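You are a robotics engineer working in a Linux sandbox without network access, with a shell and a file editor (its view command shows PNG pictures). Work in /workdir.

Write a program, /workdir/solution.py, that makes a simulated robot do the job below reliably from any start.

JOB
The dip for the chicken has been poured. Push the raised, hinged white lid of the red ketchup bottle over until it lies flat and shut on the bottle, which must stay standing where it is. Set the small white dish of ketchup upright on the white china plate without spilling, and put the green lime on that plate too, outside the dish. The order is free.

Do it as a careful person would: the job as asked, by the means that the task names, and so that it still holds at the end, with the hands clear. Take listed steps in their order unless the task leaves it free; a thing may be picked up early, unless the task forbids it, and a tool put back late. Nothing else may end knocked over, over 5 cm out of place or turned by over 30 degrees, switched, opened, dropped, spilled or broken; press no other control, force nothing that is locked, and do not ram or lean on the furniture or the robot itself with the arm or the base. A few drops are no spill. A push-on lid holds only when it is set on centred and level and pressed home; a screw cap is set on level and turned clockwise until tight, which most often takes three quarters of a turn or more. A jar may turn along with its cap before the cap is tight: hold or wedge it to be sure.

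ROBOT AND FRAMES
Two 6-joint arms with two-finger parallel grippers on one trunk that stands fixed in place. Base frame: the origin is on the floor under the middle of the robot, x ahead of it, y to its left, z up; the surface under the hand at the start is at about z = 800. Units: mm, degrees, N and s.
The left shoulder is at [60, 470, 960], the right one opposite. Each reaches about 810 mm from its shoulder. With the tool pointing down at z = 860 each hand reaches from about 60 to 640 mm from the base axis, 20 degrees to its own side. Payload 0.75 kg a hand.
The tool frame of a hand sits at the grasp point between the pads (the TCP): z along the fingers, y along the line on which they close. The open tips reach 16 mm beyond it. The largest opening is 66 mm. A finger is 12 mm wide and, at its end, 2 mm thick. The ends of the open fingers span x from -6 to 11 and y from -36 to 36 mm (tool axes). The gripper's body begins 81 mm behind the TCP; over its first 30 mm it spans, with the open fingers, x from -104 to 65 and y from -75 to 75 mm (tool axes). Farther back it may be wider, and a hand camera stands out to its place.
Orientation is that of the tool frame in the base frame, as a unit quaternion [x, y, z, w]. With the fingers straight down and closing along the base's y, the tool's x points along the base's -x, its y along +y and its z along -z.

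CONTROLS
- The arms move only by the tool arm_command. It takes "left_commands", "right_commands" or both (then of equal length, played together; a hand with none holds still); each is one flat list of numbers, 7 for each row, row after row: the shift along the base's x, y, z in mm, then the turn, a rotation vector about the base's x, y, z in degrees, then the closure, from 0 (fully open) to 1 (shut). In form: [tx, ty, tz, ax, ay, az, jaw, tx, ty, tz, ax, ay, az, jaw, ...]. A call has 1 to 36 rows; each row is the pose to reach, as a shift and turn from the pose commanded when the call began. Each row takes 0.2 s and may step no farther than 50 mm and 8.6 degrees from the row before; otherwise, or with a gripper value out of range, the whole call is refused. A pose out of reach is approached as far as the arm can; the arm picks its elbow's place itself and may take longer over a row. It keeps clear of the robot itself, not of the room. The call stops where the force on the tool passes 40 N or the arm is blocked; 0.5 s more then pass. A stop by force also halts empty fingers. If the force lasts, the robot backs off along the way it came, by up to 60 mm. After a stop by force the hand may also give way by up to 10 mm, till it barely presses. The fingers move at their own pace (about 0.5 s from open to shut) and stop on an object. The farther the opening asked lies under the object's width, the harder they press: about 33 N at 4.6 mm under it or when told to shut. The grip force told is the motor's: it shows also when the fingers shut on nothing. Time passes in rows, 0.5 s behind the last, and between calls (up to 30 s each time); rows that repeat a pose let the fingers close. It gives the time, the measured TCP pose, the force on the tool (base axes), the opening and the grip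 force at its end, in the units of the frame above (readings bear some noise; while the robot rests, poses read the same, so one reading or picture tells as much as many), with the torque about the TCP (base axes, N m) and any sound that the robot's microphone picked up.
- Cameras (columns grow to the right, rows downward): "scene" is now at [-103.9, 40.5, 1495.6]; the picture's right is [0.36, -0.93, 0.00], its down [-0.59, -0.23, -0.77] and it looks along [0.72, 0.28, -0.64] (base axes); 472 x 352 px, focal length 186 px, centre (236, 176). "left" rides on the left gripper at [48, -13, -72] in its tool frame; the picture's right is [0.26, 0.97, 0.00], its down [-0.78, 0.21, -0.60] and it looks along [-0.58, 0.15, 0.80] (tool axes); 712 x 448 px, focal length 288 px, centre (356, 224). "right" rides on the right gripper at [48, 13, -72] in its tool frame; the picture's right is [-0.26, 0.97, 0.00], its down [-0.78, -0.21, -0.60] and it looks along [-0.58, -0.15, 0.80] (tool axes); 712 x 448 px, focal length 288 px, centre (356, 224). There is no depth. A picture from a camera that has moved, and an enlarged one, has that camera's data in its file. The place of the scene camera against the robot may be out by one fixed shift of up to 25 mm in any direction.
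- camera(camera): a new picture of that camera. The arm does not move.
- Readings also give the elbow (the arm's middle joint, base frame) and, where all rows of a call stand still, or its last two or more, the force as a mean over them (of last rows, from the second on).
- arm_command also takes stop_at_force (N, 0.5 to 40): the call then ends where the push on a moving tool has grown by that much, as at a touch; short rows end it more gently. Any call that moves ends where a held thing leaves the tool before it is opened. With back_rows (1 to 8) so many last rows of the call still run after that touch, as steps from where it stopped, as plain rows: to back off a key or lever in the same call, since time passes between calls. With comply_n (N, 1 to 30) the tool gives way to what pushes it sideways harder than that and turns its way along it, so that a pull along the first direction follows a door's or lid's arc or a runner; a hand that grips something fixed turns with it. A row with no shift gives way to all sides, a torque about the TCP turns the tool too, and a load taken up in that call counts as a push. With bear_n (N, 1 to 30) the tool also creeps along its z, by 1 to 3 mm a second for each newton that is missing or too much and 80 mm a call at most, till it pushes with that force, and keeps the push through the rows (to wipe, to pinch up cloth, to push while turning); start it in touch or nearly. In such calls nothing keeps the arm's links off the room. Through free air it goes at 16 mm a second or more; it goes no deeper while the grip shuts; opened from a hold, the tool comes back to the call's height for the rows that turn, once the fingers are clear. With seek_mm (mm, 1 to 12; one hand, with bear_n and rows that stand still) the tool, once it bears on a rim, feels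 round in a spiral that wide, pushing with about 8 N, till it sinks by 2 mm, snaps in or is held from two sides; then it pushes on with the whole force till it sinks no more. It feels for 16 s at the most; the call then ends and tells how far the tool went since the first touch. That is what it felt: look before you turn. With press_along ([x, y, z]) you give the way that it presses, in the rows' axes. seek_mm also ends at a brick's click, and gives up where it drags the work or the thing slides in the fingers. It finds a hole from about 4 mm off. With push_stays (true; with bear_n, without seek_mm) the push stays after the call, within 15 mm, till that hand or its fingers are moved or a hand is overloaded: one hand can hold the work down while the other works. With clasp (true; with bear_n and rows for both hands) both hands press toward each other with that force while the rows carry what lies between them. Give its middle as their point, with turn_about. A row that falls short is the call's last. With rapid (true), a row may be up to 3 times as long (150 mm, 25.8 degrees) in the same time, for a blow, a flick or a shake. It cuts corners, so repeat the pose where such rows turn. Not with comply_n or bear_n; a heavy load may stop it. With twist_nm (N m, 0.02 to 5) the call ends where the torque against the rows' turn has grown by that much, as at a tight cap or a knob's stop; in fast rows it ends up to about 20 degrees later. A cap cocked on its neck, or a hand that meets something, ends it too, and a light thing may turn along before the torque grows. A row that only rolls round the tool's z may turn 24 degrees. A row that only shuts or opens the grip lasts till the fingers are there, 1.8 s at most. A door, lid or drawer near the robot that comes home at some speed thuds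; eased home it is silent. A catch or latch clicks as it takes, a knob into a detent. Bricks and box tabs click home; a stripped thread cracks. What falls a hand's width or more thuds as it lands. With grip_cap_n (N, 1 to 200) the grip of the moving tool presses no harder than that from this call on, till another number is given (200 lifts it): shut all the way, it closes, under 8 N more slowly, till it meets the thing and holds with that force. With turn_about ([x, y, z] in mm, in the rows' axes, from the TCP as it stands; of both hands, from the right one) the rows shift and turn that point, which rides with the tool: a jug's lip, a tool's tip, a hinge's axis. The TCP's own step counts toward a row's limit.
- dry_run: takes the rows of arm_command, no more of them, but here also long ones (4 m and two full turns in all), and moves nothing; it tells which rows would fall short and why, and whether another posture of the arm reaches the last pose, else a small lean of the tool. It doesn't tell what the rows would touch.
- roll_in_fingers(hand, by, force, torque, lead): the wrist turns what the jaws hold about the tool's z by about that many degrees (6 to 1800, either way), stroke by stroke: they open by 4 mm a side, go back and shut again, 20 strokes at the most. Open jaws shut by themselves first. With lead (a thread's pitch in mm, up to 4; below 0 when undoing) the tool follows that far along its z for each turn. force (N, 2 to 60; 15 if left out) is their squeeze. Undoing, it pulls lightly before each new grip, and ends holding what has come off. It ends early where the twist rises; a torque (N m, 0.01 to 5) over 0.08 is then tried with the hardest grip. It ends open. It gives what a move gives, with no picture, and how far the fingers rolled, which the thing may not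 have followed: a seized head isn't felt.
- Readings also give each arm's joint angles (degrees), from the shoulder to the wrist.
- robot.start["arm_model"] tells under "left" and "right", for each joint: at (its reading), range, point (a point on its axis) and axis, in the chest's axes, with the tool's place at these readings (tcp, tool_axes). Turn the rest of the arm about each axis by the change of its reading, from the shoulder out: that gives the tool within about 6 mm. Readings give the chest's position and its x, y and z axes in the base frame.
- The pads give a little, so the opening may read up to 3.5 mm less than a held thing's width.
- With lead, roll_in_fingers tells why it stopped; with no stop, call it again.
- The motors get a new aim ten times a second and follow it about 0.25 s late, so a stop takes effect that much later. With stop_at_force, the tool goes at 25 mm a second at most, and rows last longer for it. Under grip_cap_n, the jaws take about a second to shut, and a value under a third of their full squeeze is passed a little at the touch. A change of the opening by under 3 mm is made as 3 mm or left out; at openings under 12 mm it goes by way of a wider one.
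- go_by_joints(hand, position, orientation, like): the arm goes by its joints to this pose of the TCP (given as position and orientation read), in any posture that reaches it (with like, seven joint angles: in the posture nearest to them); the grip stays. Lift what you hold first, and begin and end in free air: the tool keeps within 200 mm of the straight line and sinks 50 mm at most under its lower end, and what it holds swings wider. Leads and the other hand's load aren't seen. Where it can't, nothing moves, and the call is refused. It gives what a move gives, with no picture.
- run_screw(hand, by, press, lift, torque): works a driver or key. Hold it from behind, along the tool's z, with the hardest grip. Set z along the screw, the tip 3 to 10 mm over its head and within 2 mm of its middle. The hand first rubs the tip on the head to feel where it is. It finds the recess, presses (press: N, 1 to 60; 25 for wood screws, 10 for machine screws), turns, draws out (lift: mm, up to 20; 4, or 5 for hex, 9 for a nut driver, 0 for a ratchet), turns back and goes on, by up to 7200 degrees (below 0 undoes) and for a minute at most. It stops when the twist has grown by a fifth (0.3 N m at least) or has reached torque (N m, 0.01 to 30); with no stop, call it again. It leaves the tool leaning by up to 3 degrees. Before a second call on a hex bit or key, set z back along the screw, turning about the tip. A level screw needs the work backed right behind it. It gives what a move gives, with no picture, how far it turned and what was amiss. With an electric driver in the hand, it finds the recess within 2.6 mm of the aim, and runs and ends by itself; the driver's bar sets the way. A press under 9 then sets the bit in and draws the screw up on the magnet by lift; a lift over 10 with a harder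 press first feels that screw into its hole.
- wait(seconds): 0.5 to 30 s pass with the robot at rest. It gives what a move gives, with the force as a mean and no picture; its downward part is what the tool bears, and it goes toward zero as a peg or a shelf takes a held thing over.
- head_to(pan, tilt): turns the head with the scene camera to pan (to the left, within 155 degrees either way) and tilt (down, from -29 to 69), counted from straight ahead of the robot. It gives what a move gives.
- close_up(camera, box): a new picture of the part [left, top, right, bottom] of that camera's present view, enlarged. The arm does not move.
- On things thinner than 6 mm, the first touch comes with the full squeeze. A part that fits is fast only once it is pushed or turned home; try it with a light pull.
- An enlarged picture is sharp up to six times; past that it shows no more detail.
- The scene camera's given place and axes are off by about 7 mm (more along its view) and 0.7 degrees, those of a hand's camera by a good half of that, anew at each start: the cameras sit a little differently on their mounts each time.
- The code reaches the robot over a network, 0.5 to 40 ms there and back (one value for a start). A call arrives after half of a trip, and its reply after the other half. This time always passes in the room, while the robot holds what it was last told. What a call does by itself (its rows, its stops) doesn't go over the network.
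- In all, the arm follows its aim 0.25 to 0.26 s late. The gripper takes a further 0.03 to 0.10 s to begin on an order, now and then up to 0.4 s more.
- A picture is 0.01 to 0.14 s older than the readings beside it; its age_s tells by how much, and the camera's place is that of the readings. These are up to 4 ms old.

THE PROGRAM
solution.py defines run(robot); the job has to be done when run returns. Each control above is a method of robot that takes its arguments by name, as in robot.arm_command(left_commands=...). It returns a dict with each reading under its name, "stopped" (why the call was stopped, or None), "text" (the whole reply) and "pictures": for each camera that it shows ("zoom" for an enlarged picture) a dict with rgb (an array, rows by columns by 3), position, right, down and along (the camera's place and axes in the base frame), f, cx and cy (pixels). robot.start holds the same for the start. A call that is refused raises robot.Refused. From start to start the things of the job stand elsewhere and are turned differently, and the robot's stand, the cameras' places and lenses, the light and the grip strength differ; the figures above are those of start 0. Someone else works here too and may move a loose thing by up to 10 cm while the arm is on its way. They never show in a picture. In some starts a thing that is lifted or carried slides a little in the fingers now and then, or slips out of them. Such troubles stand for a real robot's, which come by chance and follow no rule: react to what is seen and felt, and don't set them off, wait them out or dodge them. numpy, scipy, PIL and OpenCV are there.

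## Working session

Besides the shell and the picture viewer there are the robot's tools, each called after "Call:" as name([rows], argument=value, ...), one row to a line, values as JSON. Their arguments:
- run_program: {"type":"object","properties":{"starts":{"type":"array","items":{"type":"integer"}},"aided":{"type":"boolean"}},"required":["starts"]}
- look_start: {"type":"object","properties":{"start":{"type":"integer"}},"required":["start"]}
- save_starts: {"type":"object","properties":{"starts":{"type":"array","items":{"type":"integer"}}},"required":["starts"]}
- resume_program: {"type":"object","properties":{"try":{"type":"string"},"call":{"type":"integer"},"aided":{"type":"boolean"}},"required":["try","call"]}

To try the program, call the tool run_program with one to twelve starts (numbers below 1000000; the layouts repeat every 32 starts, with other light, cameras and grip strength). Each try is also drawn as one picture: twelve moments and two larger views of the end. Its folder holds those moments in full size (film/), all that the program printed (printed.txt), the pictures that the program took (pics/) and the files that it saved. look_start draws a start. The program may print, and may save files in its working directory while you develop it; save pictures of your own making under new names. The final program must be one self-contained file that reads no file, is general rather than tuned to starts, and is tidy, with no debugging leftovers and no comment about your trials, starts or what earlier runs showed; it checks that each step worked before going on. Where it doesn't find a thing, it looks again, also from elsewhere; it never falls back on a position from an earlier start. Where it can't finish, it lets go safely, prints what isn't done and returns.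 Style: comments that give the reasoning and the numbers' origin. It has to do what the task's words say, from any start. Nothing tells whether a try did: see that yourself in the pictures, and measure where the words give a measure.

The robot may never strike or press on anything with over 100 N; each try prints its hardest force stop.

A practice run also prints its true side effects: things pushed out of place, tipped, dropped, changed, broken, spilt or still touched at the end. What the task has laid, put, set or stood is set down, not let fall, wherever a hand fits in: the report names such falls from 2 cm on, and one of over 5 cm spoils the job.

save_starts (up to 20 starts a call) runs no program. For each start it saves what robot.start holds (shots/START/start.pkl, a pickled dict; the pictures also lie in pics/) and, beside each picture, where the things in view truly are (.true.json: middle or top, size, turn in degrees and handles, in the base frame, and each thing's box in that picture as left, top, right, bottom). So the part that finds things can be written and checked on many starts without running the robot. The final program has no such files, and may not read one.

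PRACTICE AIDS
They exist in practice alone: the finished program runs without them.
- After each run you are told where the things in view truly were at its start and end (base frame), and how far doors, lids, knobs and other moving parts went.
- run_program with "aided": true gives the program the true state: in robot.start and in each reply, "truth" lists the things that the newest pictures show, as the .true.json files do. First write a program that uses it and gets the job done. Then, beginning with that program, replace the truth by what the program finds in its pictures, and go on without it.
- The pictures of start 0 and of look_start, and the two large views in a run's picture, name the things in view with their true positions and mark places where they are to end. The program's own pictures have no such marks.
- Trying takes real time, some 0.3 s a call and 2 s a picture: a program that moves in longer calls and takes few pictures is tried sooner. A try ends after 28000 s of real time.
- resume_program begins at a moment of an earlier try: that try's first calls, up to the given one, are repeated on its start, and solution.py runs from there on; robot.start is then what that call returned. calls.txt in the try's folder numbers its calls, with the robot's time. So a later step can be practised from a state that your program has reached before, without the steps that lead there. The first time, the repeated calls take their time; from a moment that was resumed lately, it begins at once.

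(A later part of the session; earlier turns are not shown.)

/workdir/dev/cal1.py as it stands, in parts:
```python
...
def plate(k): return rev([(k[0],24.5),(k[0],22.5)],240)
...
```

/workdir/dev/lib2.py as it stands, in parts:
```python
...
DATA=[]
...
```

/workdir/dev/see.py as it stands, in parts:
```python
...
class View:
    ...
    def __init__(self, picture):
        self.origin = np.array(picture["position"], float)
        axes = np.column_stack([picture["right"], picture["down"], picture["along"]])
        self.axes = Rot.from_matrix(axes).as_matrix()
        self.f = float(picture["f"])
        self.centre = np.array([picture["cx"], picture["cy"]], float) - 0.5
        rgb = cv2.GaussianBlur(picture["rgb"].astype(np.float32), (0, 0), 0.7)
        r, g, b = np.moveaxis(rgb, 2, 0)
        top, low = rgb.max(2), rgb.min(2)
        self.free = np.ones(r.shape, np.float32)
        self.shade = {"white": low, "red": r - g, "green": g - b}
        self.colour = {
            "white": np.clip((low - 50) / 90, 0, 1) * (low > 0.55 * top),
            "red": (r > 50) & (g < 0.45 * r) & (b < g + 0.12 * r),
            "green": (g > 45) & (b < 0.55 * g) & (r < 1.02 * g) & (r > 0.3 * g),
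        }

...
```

View /tmp/m.png

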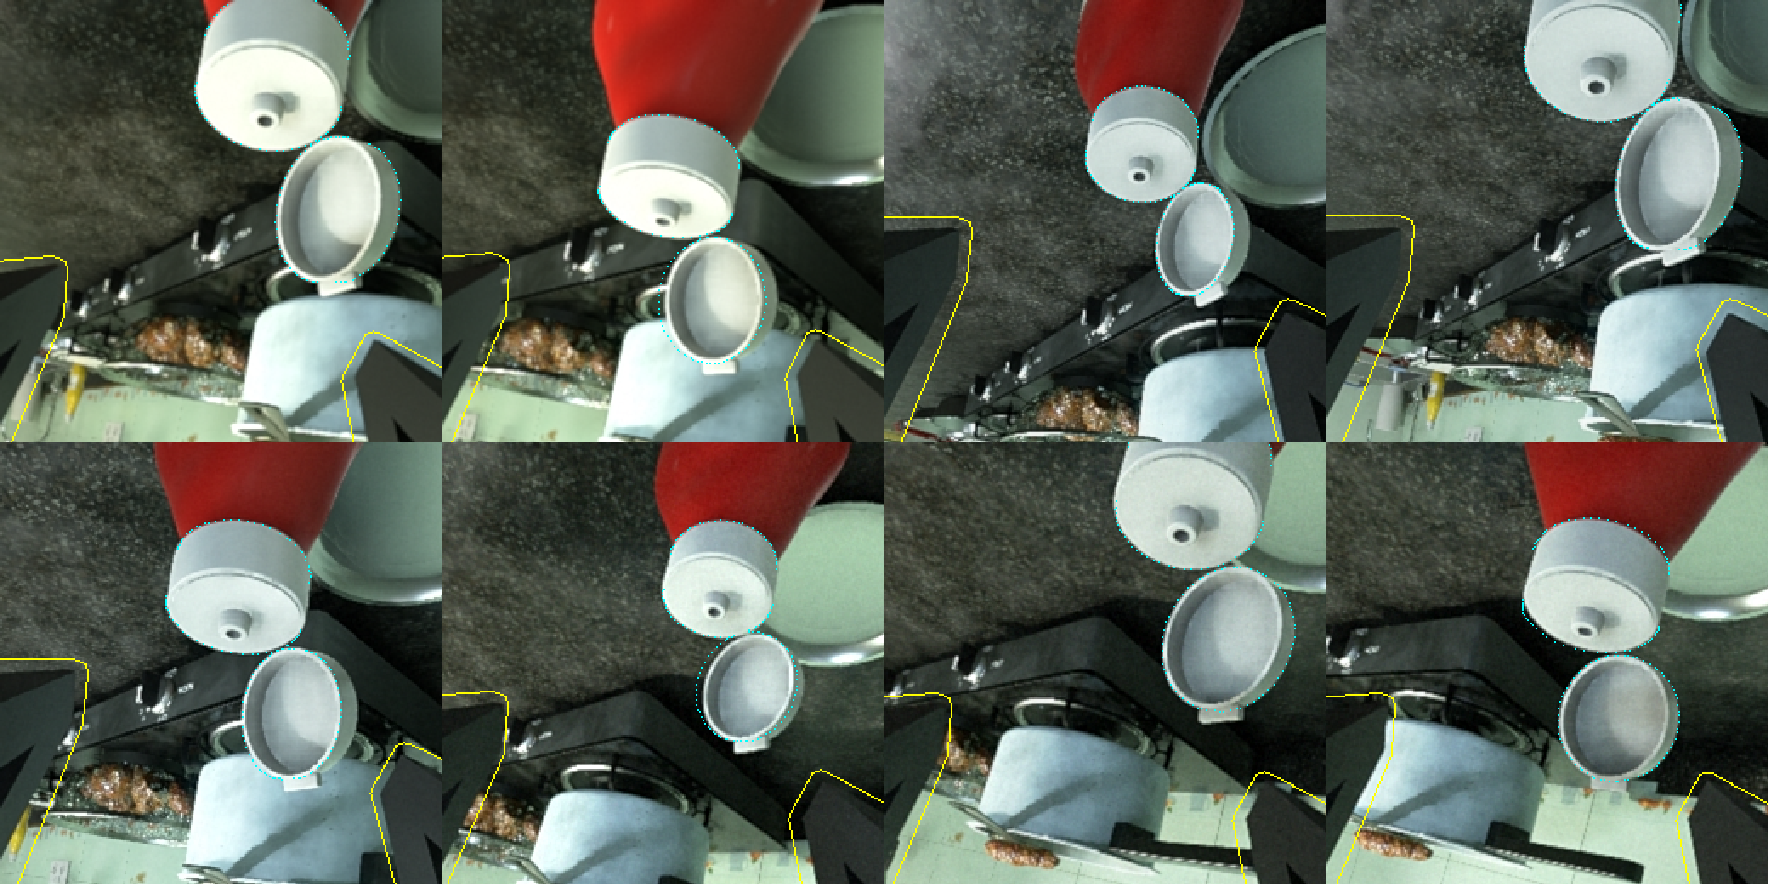

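```bash
cd /workdir/dev; cat > p1.py <<'E'
"""Shut the ketchup bottle's lid, then set the dip dish and the lime on the plate.

The left arm does all of it.  The head camera tells roughly where things are.
The arm's readings are some millimetres and degrees off, so every approach is
measured again with the hand camera, against the fingertips that it also sees.
Units are mm, degrees and N; a thing's place is the middle of its underside.
"""
import cv2
import numpy as np
from scipy import ndimage
from scipy.optimize import least_squares
from scipy.spatial.transform import Rotation
import pickle, time  # dev
LOG = open("log.txt", "w"); PICS = []; DATA = []  # dev
np.set_printoptions(precision=1, suppress=True, linewidth=200)  # dev
def log(*a): print(*a, file=LOG, flush=True)  # dev
def truth(r):  # dev
    out = [f"{t['name'][-6:]} {[round(v) for v in t['centre']]} " + (f"ang {t['now']}" if "now" in t else f"y{t['yaw']:.0f} t{t['tilt']}") for t in r.get("truth", []) if t["name"].startswith(("tomato", "dip", "serving", "lime"))]  # dev
    if out: log("      TRUE", " | ".join(sorted(out)))  # dev

UP = np.array([0.0, 0.0, 1.0])
COUNTER = 800.0


class Setback(Exception):
    """A step did not work; it may after a fresh look."""


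# ---------------------------------------------------------------- geometry

def turn(axis, degrees):
    return Rotation.from_rotvec(np.asarray(axis, float) * degrees, degrees=True).as_matrix()


def rotvec(matrix):
    return Rotation.from_matrix(matrix).as_rotvec(degrees=True)


def heading(degrees):
    return np.array([np.cos(np.radians(degrees)), np.sin(np.radians(degrees)), 0.0])


def bearing(vector):
    return np.degrees(np.arctan2(vector[1], vector[0]))


def flat(vector):
    """Length on the counter's plane."""
    return np.linalg.norm(np.asarray(vector)[..., :2], axis=-1)


def lean(towards, tilt=0.0):
    """Fingers down, swung by tilt to the heading given, closing across it.

    The hand camera is then on the side that the fingers point away from.
    """
    return turn(UP, towards) @ turn([0, 1, 0], 180.0 - tilt)


def circle(radius, height, count=120):
    a = np.linspace(0, 2 * np.pi, count, endpoint=False)
    return np.column_stack([radius * np.cos(a), radius * np.sin(a), np.full(count, height)])


def turned(profile, count=120):
    """Points on a round body with this (radius, height) profile."""
    return np.concatenate([circle(r, h, count) for r, h in profile])


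# --------------------------------------------------------------- the things
# All sizes are measured from the hand camera's pictures.

PLATE = turned([(95, 24), (95, 22.5)], 180)
PLATE_FLOOR = 6.0                 # height of the flat middle, 54 mm in radius
DISH = turned([(42.5, 29.3), (41.7, 30), (40.3, 22), (36.5, 14), (30, 6)])
DISH_MOUTH = circle(39.7, 29.7)
KETCHUP = circle(35.0, 17.0)
WALL_SLOPE = 18.0                 # the dish's wall flares by this near the rim
PINCH = (37.7, 19.5)              # radius and height of the fingertips on it
LIME_HEIGHT = 46.0
LIME = turned([(np.cos(a), np.sin(a)) for a in np.radians(np.arange(-84, 85, 7))], 60)
LIME = LIME * [28.2, 24.0, 23.5]  # about its middle, the long axis along x
CAP = turned([(20.5, 180.5), (20.5, 195)])
LID_TOP = 207.0
LID = turned([(20.5, 196.7), (20.5, LID_TOP)])
HINGE = np.array([20.0, 0.0, 197.0])


def finger(side, width):
    """Corners of a wedge round one finger, in the tool's axes."""
    return np.array([[x, side * (width / 2 + y), z]
                     for z, half, thick in ((16, 5, 1.5), (-45, 17, 30))
                     for x in (-half, half) for y in (0, thick)])


def hand_points(width):
    """Points all over the fingers, the gripper's body and the wrist."""
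    wedges = [finger(side, width) for side in (-1, 1)]
    fingers = [w[:4] + s * (w[4:] - w[:4]) for w in wedges for s in np.linspace(0, 1.5, 7)]
    body = [[x, y, z] for x in np.linspace(-104, 75, 8) for y in np.linspace(-75, 75, 7)
            for z in (-81, -120)]
    return np.concatenate(fingers + [body, turned([(60, -160), (60, -200)], 12)])


# ------------------------------------------------------------------ the arm

UPPER, FORE, WRIST, BEND = 305.9, 300.0, 199.8, 11.25   # from robot.start["arm_model"]
# The joints' ranges less a margin; the wrist stays bent, as it is singular when straight.
LOWEST = np.array([-165, -95, 22, -120, 11, -168])
HIGHEST = np.array([165, 66, 172, 120, 120, 168])
STILL = np.array([0.08, 0.08, 0.12, 0.4, 0.25, 0.4])    # joint errors worth about 1 mm
STIFFNESS = np.array([150, 140, 215, 10, 37, 10.0])     # N m per radian, measured


def slack(q):
    """How far each joint sags, and how far friction holds it back, in degrees.

    Both grow with the weight that the joint bears; the factors are fitted to
    the difference between commanded and read joint angles.
    """
    upper, fore, tool = np.sin(np.radians([q[1] + BEND, q[1] + q[2], q[1] + q[2] + q[4]]))
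    sag = [0, 1.1 * upper + 0.72 * fore + 0.31 * tool, 0.33 * fore + 0.08 * tool, 0, 0.2 * tool, 0]
    drag = [0.19, max(0.42 * upper + 0.88 * fore, 0.4), 0.48, 0.15, 0.2, 0.25]
    return np.array(sag), np.array(drag)


class Arm:
    """One arm, driven so that it comes to rest where it is sent.

    Commands are planned by joints, where sag and friction can be added in
    advance, and what is left over is learnt from each move.
    """

    def __init__(self, robot, name):
        self.robot, self.name = robot, name
        self.side = 1 if name == "left" else -1
        self.shoulder = np.array([60.0, 470.0 * self.side, 960.0])
        self.level = np.eye(3)      # turns the tool's orientation as read into the true one
        self.sag, self.drag = np.zeros(6), np.zeros(6)
        self.opening = 66.0
        self.heard = ""
        self.read(robot.start)
        self.anchor()

    def read(self, reply):
        self.p = np.array(reply[self.name + "_position"], float)
        self.read_axes = Rotation.from_quat(reply[self.name + "_orientation"]).as_matrix()
        self.q = np.array(reply[self.name + "_joint angles"], float)[[0, 1, 3, 4, 5, 6]]
        self.width = reply[self.name + "_width"]
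        self.reply = reply  # dev

    @property
    def axes(self):
        return self.level @ self.read_axes

    def towards(self, point):
        return bearing(point - self.shoulder)

    def pose_of(self, q):
        swing = turn(UP, -self.side * q[0])
        fore = swing @ turn([0, 1, 0], q[1] + q[2])
        hand = Rotation.from_euler("ZYZ", q[3:] * [-self.side, 1, -self.side], degrees=True)
        axes = fore @ hand.as_matrix()
        upper = swing @ turn([0, 1, 0], q[1] + BEND)
        return self.shoulder + UPPER * upper[:, 2] + FORE * fore[:, 2] + WRIST * axes[:, 2], axes

    def joints_for(self, p, axes):
        """Joint angles for a pose, or None where it is out of range."""
        axes = self.level.T @ axes
        wrist = p - WRIST * axes[:, 2] - self.shoulder
        cosine = (wrist @ wrist - UPPER ** 2 - FORE ** 2) / (2 * UPPER * FORE)
        if abs(cosine) > 1:
            return None
        elbow = np.arccos(cosine)
        rise = np.arctan2(flat(wrist), wrist[2]) - np.arctan2(FORE * np.sin(elbow), UPPER + FORE * cosine)
        fore = turn(UP, bearing(wrist)) @ turn([0, 1, 0], np.degrees(rise + elbow))
        hand = Rotation.from_matrix(fore.T @ axes).as_euler("ZYZ", degrees=True)
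        q = np.r_[-self.side * bearing(wrist), np.degrees(rise) - BEND, np.degrees(elbow) + BEND,
                  hand * [-self.side, 1, -self.side]]
        return q if (q > LOWEST).all() and (q < HIGHEST).all() else None

    def anchor(self, rise=3.0):
        """Make the commanded pose known: rows count from it, and no reading tells it."""
        p, axes = self.pose_of(self.q - slack(self.q)[0] - self.sag)
        p = p + rise * UP
        self.read(self.robot.go_by_joints(
            hand=self.name, position=p.tolist(),
            orientation=Rotation.from_matrix(axes).as_quat().tolist()))
        self.aim = self.q.copy()
        for _ in range(4):
            here, turned_to = self.pose_of(self.aim)
            miss = np.r_[p - here, rotvec(axes @ turned_to.T)]
            self.aim += np.linalg.lstsq(self.jacobian(self.aim), miss, rcond=None)[0]

    def jacobian(self, q):
        """The tool's shift (mm) and turn (degrees) for a degree of each joint."""
        p, axes = self.pose_of(q)
        moved = [self.pose_of(q + 0.01 * step) for step in np.eye(6)]
        return np.array([np.r_[m - p, rotvec(a @ axes.T)] for m, a in moved]).T / 0.01

    def send(self, aims, **options):
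        """Command these joint angles in turn, in rows within the step limits."""
        rows, last = [], self.aim
        for aim in aims:
            (p, axes), (to, to_axes) = self.pose_of(last), self.pose_of(aim)
            count = 1 + int(max(np.linalg.norm(to - p) / 42, np.linalg.norm(rotvec(to_axes @ axes.T)) / 7.5))
            rows += list(np.linspace(last, aim, count + 1)[1:])
            last = aim
        for first in range(0, len(rows), 36):
            part = rows[first:first + 36]
            p, axes = self.pose_of(self.aim)
            commands = [[*(to - p), *rotvec(to_axes @ axes.T), 1 - self.opening / 66]
                        for to, to_axes in map(self.pose_of, part)]
            reply = self.robot.arm_command(
                **{self.name + "_commands": np.ravel(commands).tolist()}, **options)
            self.read(reply)
            self.aim = part[-1]
            self.heard += " ".join(line for line in reply["text"].split("\n") if "heard" in line)
            extra = [l for l in reply["text"].split("\n") if not l.startswith(("left_", "right_", "chest", "head", "clock", "left joints", "right joints"))]  # dev
            if extra: log("   !!", extra, reply["stopped"])  # dev
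            if reply["stopped"] or "out of reach" in reply["text"]:
                self.anchor(12.0)
                raise Setback("the arm was stopped: %s" % (reply["stopped"] or "out of reach"))

    def grip(self, opening, rows=3, **options):
        self.opening = opening
        self.send([self.aim] * rows, **options)
        log("grip", opening, "->", self.width, self.reply[self.name + "_grasp_force"]); truth(self.reply)  # dev

    def between(self, poses, step, start=None):
        """Poses along straight legs through those given, a step or 5 degrees apart."""
        p, axes = start or (self.p, self.axes)
        way = []
        for to, to_axes in poses:
            twist = rotvec(to_axes @ axes.T)
            count = 1 + int(max(np.linalg.norm(to - p) / step, np.linalg.norm(twist) / 5))
            way += [(p + s * (to - p), turn(twist, s) @ axes) for s in np.linspace(0, 1, count + 1)[1:]]
            p, axes = to, to_axes
        return way

    def move(self, *poses, step=22.0, free=True):
        """Go through the poses, a step in each row; free says that nothing is touched."""
        goals = [self.joints_for(*pose) for pose in self.between(poses, step)]
        if any(goal is None for goal in goals):
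            raise Setback("a pose is out of reach")
        q, aim, way, aims = self.q, self.aim, np.zeros(6), []
        q0 = self.q  # dev
        for goal in goals:
            # A joint is turned round only where that is worth a millimetre.
            moving = (abs(goal - q) > STILL) | (np.sign(goal - q) == way)
            way = np.where(moving, np.sign(goal - q), way)
            q = np.where(moving, goal, q)
            sag, drag = slack(goal)
            aim = np.where(moving, goal - sag - self.sag + way * drag * (1 + self.drag), aim)
            aims.append(aim)
        self.send(aims + [aim])
        if free:
            miss = (self.q - q) * abs(way)
            self.sag += 0.45 * miss
            self.drag = np.clip(self.drag - 0.2 * way * miss / drag, -0.4, 0.5)
        DATA.append((self.q, self.q - self.aim, way, self.q - q0, free))  # dev
        log(f"  t={self.reply['clock']} to", poses[-1][0], "err", self.p - poses[-1][0], rotvec(self.axes @ poses[-1][1].T), "F", np.array(self.reply[self.name + "_ft_force"]), "w", self.width, "q", self.q.round().astype(int), way.astype(int))  # dev

    def press(self, rest, force):
        """Aim off the resting command by just what the joints yield under a downward force."""
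        lever = np.degrees(self.jacobian(self.q)[2]) / 1000     # metres for a radian
        aim = rest - np.degrees(force * lever / STIFFNESS)
        self.send([(self.aim + aim) / 2, aim, aim])
        log("press", force, self.p, np.array(self.reply[self.name + "_ft_force"]), self.heard); truth(self.reply)  # dev

E
cat > p2.py <<'E'

# ------------------------------------------------------------------- seeing

class View:
    """A picture, the pinhole camera that took it, and the colours in it."""

    def __init__(self, picture):
        self.origin = np.array(picture["position"], float)
        axes = np.column_stack([picture["right"], picture["down"], picture["along"]])
        self.axes = Rotation.from_matrix(axes).as_matrix()
        self.f = float(picture["f"])
        self.centre = np.array([picture["cx"], picture["cy"]], float) - 0.5
        rgb = cv2.GaussianBlur(picture["rgb"].astype(np.float32), (0, 0), 0.7)
        r, g, b = np.moveaxis(rgb, 2, 0)
        low, self.bright = rgb.min(2), rgb.max(2)
        self.free = np.ones(r.shape, np.float32)    # 0 where the hand is in the way
        # Ratios, so that the light's strength matters little.  The onion is bluer
        # than ketchup, and the pale green of walls and steel is far bluer than the lime.
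        self.colour = {
            "white": np.clip((low - 50) / 90, 0, 1) * (low > 0.55 * self.bright),
            "red": (r > 50) & (g < 0.45 * r) & (b < g + 0.12 * r),
            "green": (g > 45) & (b < 0.55 * g) & (r < 1.02 * g) & (r > 0.3 * g),
            "any": (low > 110) | ((self.bright > 70) & (low < 0.5 * self.bright)),
        }
        # Each of these falls off at the edge of a thing of that colour.
        self.shade = {"white": low, "pale": 60 * np.log(low + 20), "red": r - g, "green": g - b}

    def pixel(self, points):
        d = (np.asarray(points) - self.origin) @ self.axes
        return self.centre + self.f * d[..., :2] / np.maximum(d[..., 2:], 1.0)

    def sample(self, image, pixels):
        uv = np.clip(pixels, -9, 9999).astype(np.float32)
        return cv2.remap(image.astype(np.float32), uv[..., 0], uv[..., 1], cv2.INTER_LINEAR)

    def hide(self, points):
        hull = cv2.convexHull(self.pixel(points).astype(np.int32))
        cv2.fillConvexPoly(self.free, hull, 0)
        cv2.polylines(self.free, [hull], True, 0, 9)

    def box(self, points):
        """The box round these points, for a close-up."""
        pixels = np.clip(self.pixel(points), 0, self.free.shape[::-1])
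        return np.r_[pixels.min(0), pixels.max(0)].astype(int).tolist()


# What each thing looks like from above, as rings round its axis: the colour,
# the ring's height and radii, and the colour's share there that scores 0 and 1.
# The plate's dark outer ring rules out the larger cooker lid, and the want of
# red round the dish rules out the bottle's label.
LOOKS = {
    "plate": [("white", 20, 62, 85, 0, 1), ("white", 24, 105, 120, 0.9, 0)],
    "dish": [("red", 18, 0, 24, 0.2, 1), ("white", 28, 35, 43, 0.05, 0.4), ("red", 18, 48, 75, 0.15, 0)],
    "lime": [("green", 23, 0, 18, 0, 1), ("green", 23, 38, 50, 0.7, 0)],
    "bottle": [("red", 115, 0, 21, 0, 1), ("red", 143, 0, 9, 0, 1), ("white", 180, 0, 14, 0, 1)],
    "cap": [("red", 150, 0, 9, 0, 1), ("white", 190, 0, 18, 0, 1)],
}
CELL = 3.0


def grid(middle, span):
    steps = np.arange(-span, span + 0.1, CELL)
    x, y = np.meshgrid(middle[0] + steps, middle[1] + steps, indexing="ij")
    return np.dstack([x, y, np.full(x.shape, middle[2])])


def spot(view, thing, near, span):
    """The place within span of near that looks most like the thing, and its score (0 to 1)."""
    places = grid(near, span + 120)
    score = 1.0 * (flat(places - near) <= span)
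    for colour, height, inner, outer, bad, good in LOOKS[thing]:
        pixels = view.pixel(places + height * UP)
        free = view.sample(view.free, pixels)
        radius = flat(grid([0, 0, 0], outer // CELL * CELL))
        ring = ((radius >= inner) & (radius <= outer)).astype(np.float32)
        ring /= ring.sum()
        hits = cv2.filter2D(free * view.sample(view.colour[colour], pixels), -1, ring)
        share = hits / np.maximum(cv2.filter2D(free, -1, ring), 0.35)
        score *= np.clip((share - bad) / (good - bad), 0, 1)
    score = cv2.GaussianBlur(score, (0, 0), 1.5)
    best = np.unravel_index(score.argmax(), score.shape)
    return places[best], score[best]


AROUND = circle(1, 0, 72)[:, :2]


def support(view, points):
    """How far the points reach in each direction of the picture."""
    return view.pixel(points) @ AROUND.T


def within(view, points, body):
    return (support(view, points) < support(view, body).max(0)).all(1)


def edges(view, shade, pixels, reach):
    """For outline pixels, how far outward the sharpest fall in shade lies, and its size."""
    t = np.arange(-reach - 1, reach + 1.01, 0.5)
    line = pixels[:, None] + AROUND[:, None] * t[:, None]
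    side = (AROUND[:, ::-1] * [1, -1])[:, None]
    value = sum(view.sample(view.shade[shade], line + k * side) for k in (-1, 0, 1)) / 3
    free = view.sample(view.free, line) > 0.99
    fall = (value[:, :-4] - value[:, 4:]) * (free[:, :-4] & free[:, 4:])
    k = np.clip(fall.argmax(1), 1, fall.shape[1] - 2)
    a, b, c = (fall[np.arange(len(k)), k + j] for j in (-1, 0, 1))
    return t[k + 2] + np.clip(0.25 * (a - c) / np.minimum(a - 2 * b + c, -1e-6), -0.5, 0.5), b


def fit(view, model, start, spread, tolerance=1.0):
    """Fit a model's outlines to the picture's edges, from coarse to fine.

    model(x) lists convex parts as (shade, points, test of which points show).
    x is held near start by spread.  Gives x, the number of outline points that
    lie within tolerance (pixels) of an edge, and the number that were in view.
    """
    x = np.array(start, float)
    for reach in (18, 12, 7, 4, 2.5):
        picks, normals, wanted, in_view = [], [], [], 0
        for shade, points, shows in model(x):
            index = support(view, points).argmax(0)
            pixels = view.pixel(points[index])
            usable = (view.sample(view.free, pixels[None])[0] > 0.99) & shows(points[index])
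            offset, strength = edges(view, shade, pixels, reach)
            good = usable & (strength > 12)     # well over the cameras' grain
            picks.append(index[good])
            normals.append(AROUND[good])
            wanted.append(((pixels * AROUND).sum(1) + offset)[good])
            in_view += usable.sum()
        normals, wanted = np.concatenate(normals), np.concatenate(wanted)

        def misses(x):
            points = np.concatenate([part[1][index] for part, index in zip(model(x), picks)])
            return (view.pixel(points) * normals).sum(1) - wanted

        def cost(x):    # Cauchy's loss, so that foreign edges pull little
            miss, scale = misses(x), tolerance * reach / 5
            return np.r_[np.sign(miss) * scale * np.sqrt(np.log1p((miss / scale) ** 2)),
                         (x - start) / spread]

        x = least_squares(cost, x, max_nfev=12, xtol=1e-4, ftol=1e-4).x
    return x, (abs(misses(x)) < tolerance).sum(), in_view


def all_show(points):
    return np.ones(len(points), bool)


def tipped(x):
    return turn([x[3], x[4], 0], 1)


def plate_model(view):
    """x: place, tilt about x and y."""
    return lambda x: [("white", x[:3] + PLATE @ tipped(x).T, all_show)]


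def dish_model(view):
    """x: place, tilt about x and y.  The near wall hides some of the ketchup's edge."""
    def model(x):
        body, ketchup, mouth = (x[:3] + part @ tipped(x).T for part in (DISH, KETCHUP, DISH_MOUTH))
        return [("white", body, all_show),
                ("red", ketchup, lambda points: within(view, points, mouth)),
                ("red", mouth, lambda points: within(view, points, ketchup))]
    return model


def lime_model(view):
    """x: place, heading of the long axis."""
    return lambda x: [("green", x[:3] + LIME_HEIGHT / 2 * UP + LIME @ turn(UP, x[3]).T, all_show)]


def cap_model(view):
    """x: the bottle's place, the heading of its hinge side, how far the lid is open."""
    def model(x):
        lid = HINGE + (LID - HINGE) @ turn([0, 1, 0], x[4]).T
        cap, lid = (x[:3] + part @ turn(UP, x[3]).T for part in (CAP, lid))
        return [("pale", cap, lambda points: ~within(view, points, lid)),
                ("pale", lid, lambda points: ~within(view, points, cap))]
    return model


def mount_shift(view, p, axes, width):
    """Where the hand camera really sits, as a shift in the tool's axes, or None.

    view shows both fingertips dark against the plate.  Each is compared with
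    its two inner corners, in the directions in which those stand out farthest.
    """
    dark = view.bright < 0.45 * np.percentile(view.bright, 70)      # shadows are lighter
    labels, count = ndimage.label(dark)
    if count < 2:
        return None
    largest = 1 + np.argsort(np.bincount(labels.ravel())[1:])[-2:]
    blobs = sorted((np.argwhere(labels == k)[:, ::-1] for k in largest), key=lambda b: b[:, 0].mean())
    fans = [np.array([heading(a)[:2] for a in fan])
            for fan in ((-60, -40, -20, 0, 10), (-100, -120, -140, -155, -168))]
    # Blur rounds a corner off by about 0.7 pixels.
    seen = np.ravel([(blob @ fan.T).max(0) + 0.7 for blob, fan in zip(blobs, fans)])

    def misses(shift):
        corners = [p + (finger(side, width)[[0, 2]] - shift) @ axes.T for side in (-1, 1)]
        return np.ravel([(view.pixel(c) @ fan.T).max(0) for c, fan in zip(corners, fans)]) - seen

    result = least_squares(misses, np.zeros(3))
    log("mount", result.x, result.fun * 100 / view.f)  # dev
    # The tips are about 100 mm from the camera; a good fit is within half a millimetre there.
    good = abs(result.fun).max() * 100 / view.f < 0.6 and np.linalg.norm(result.x) < 16
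    return result.x if good else None

E
```

```text
(no output)
```

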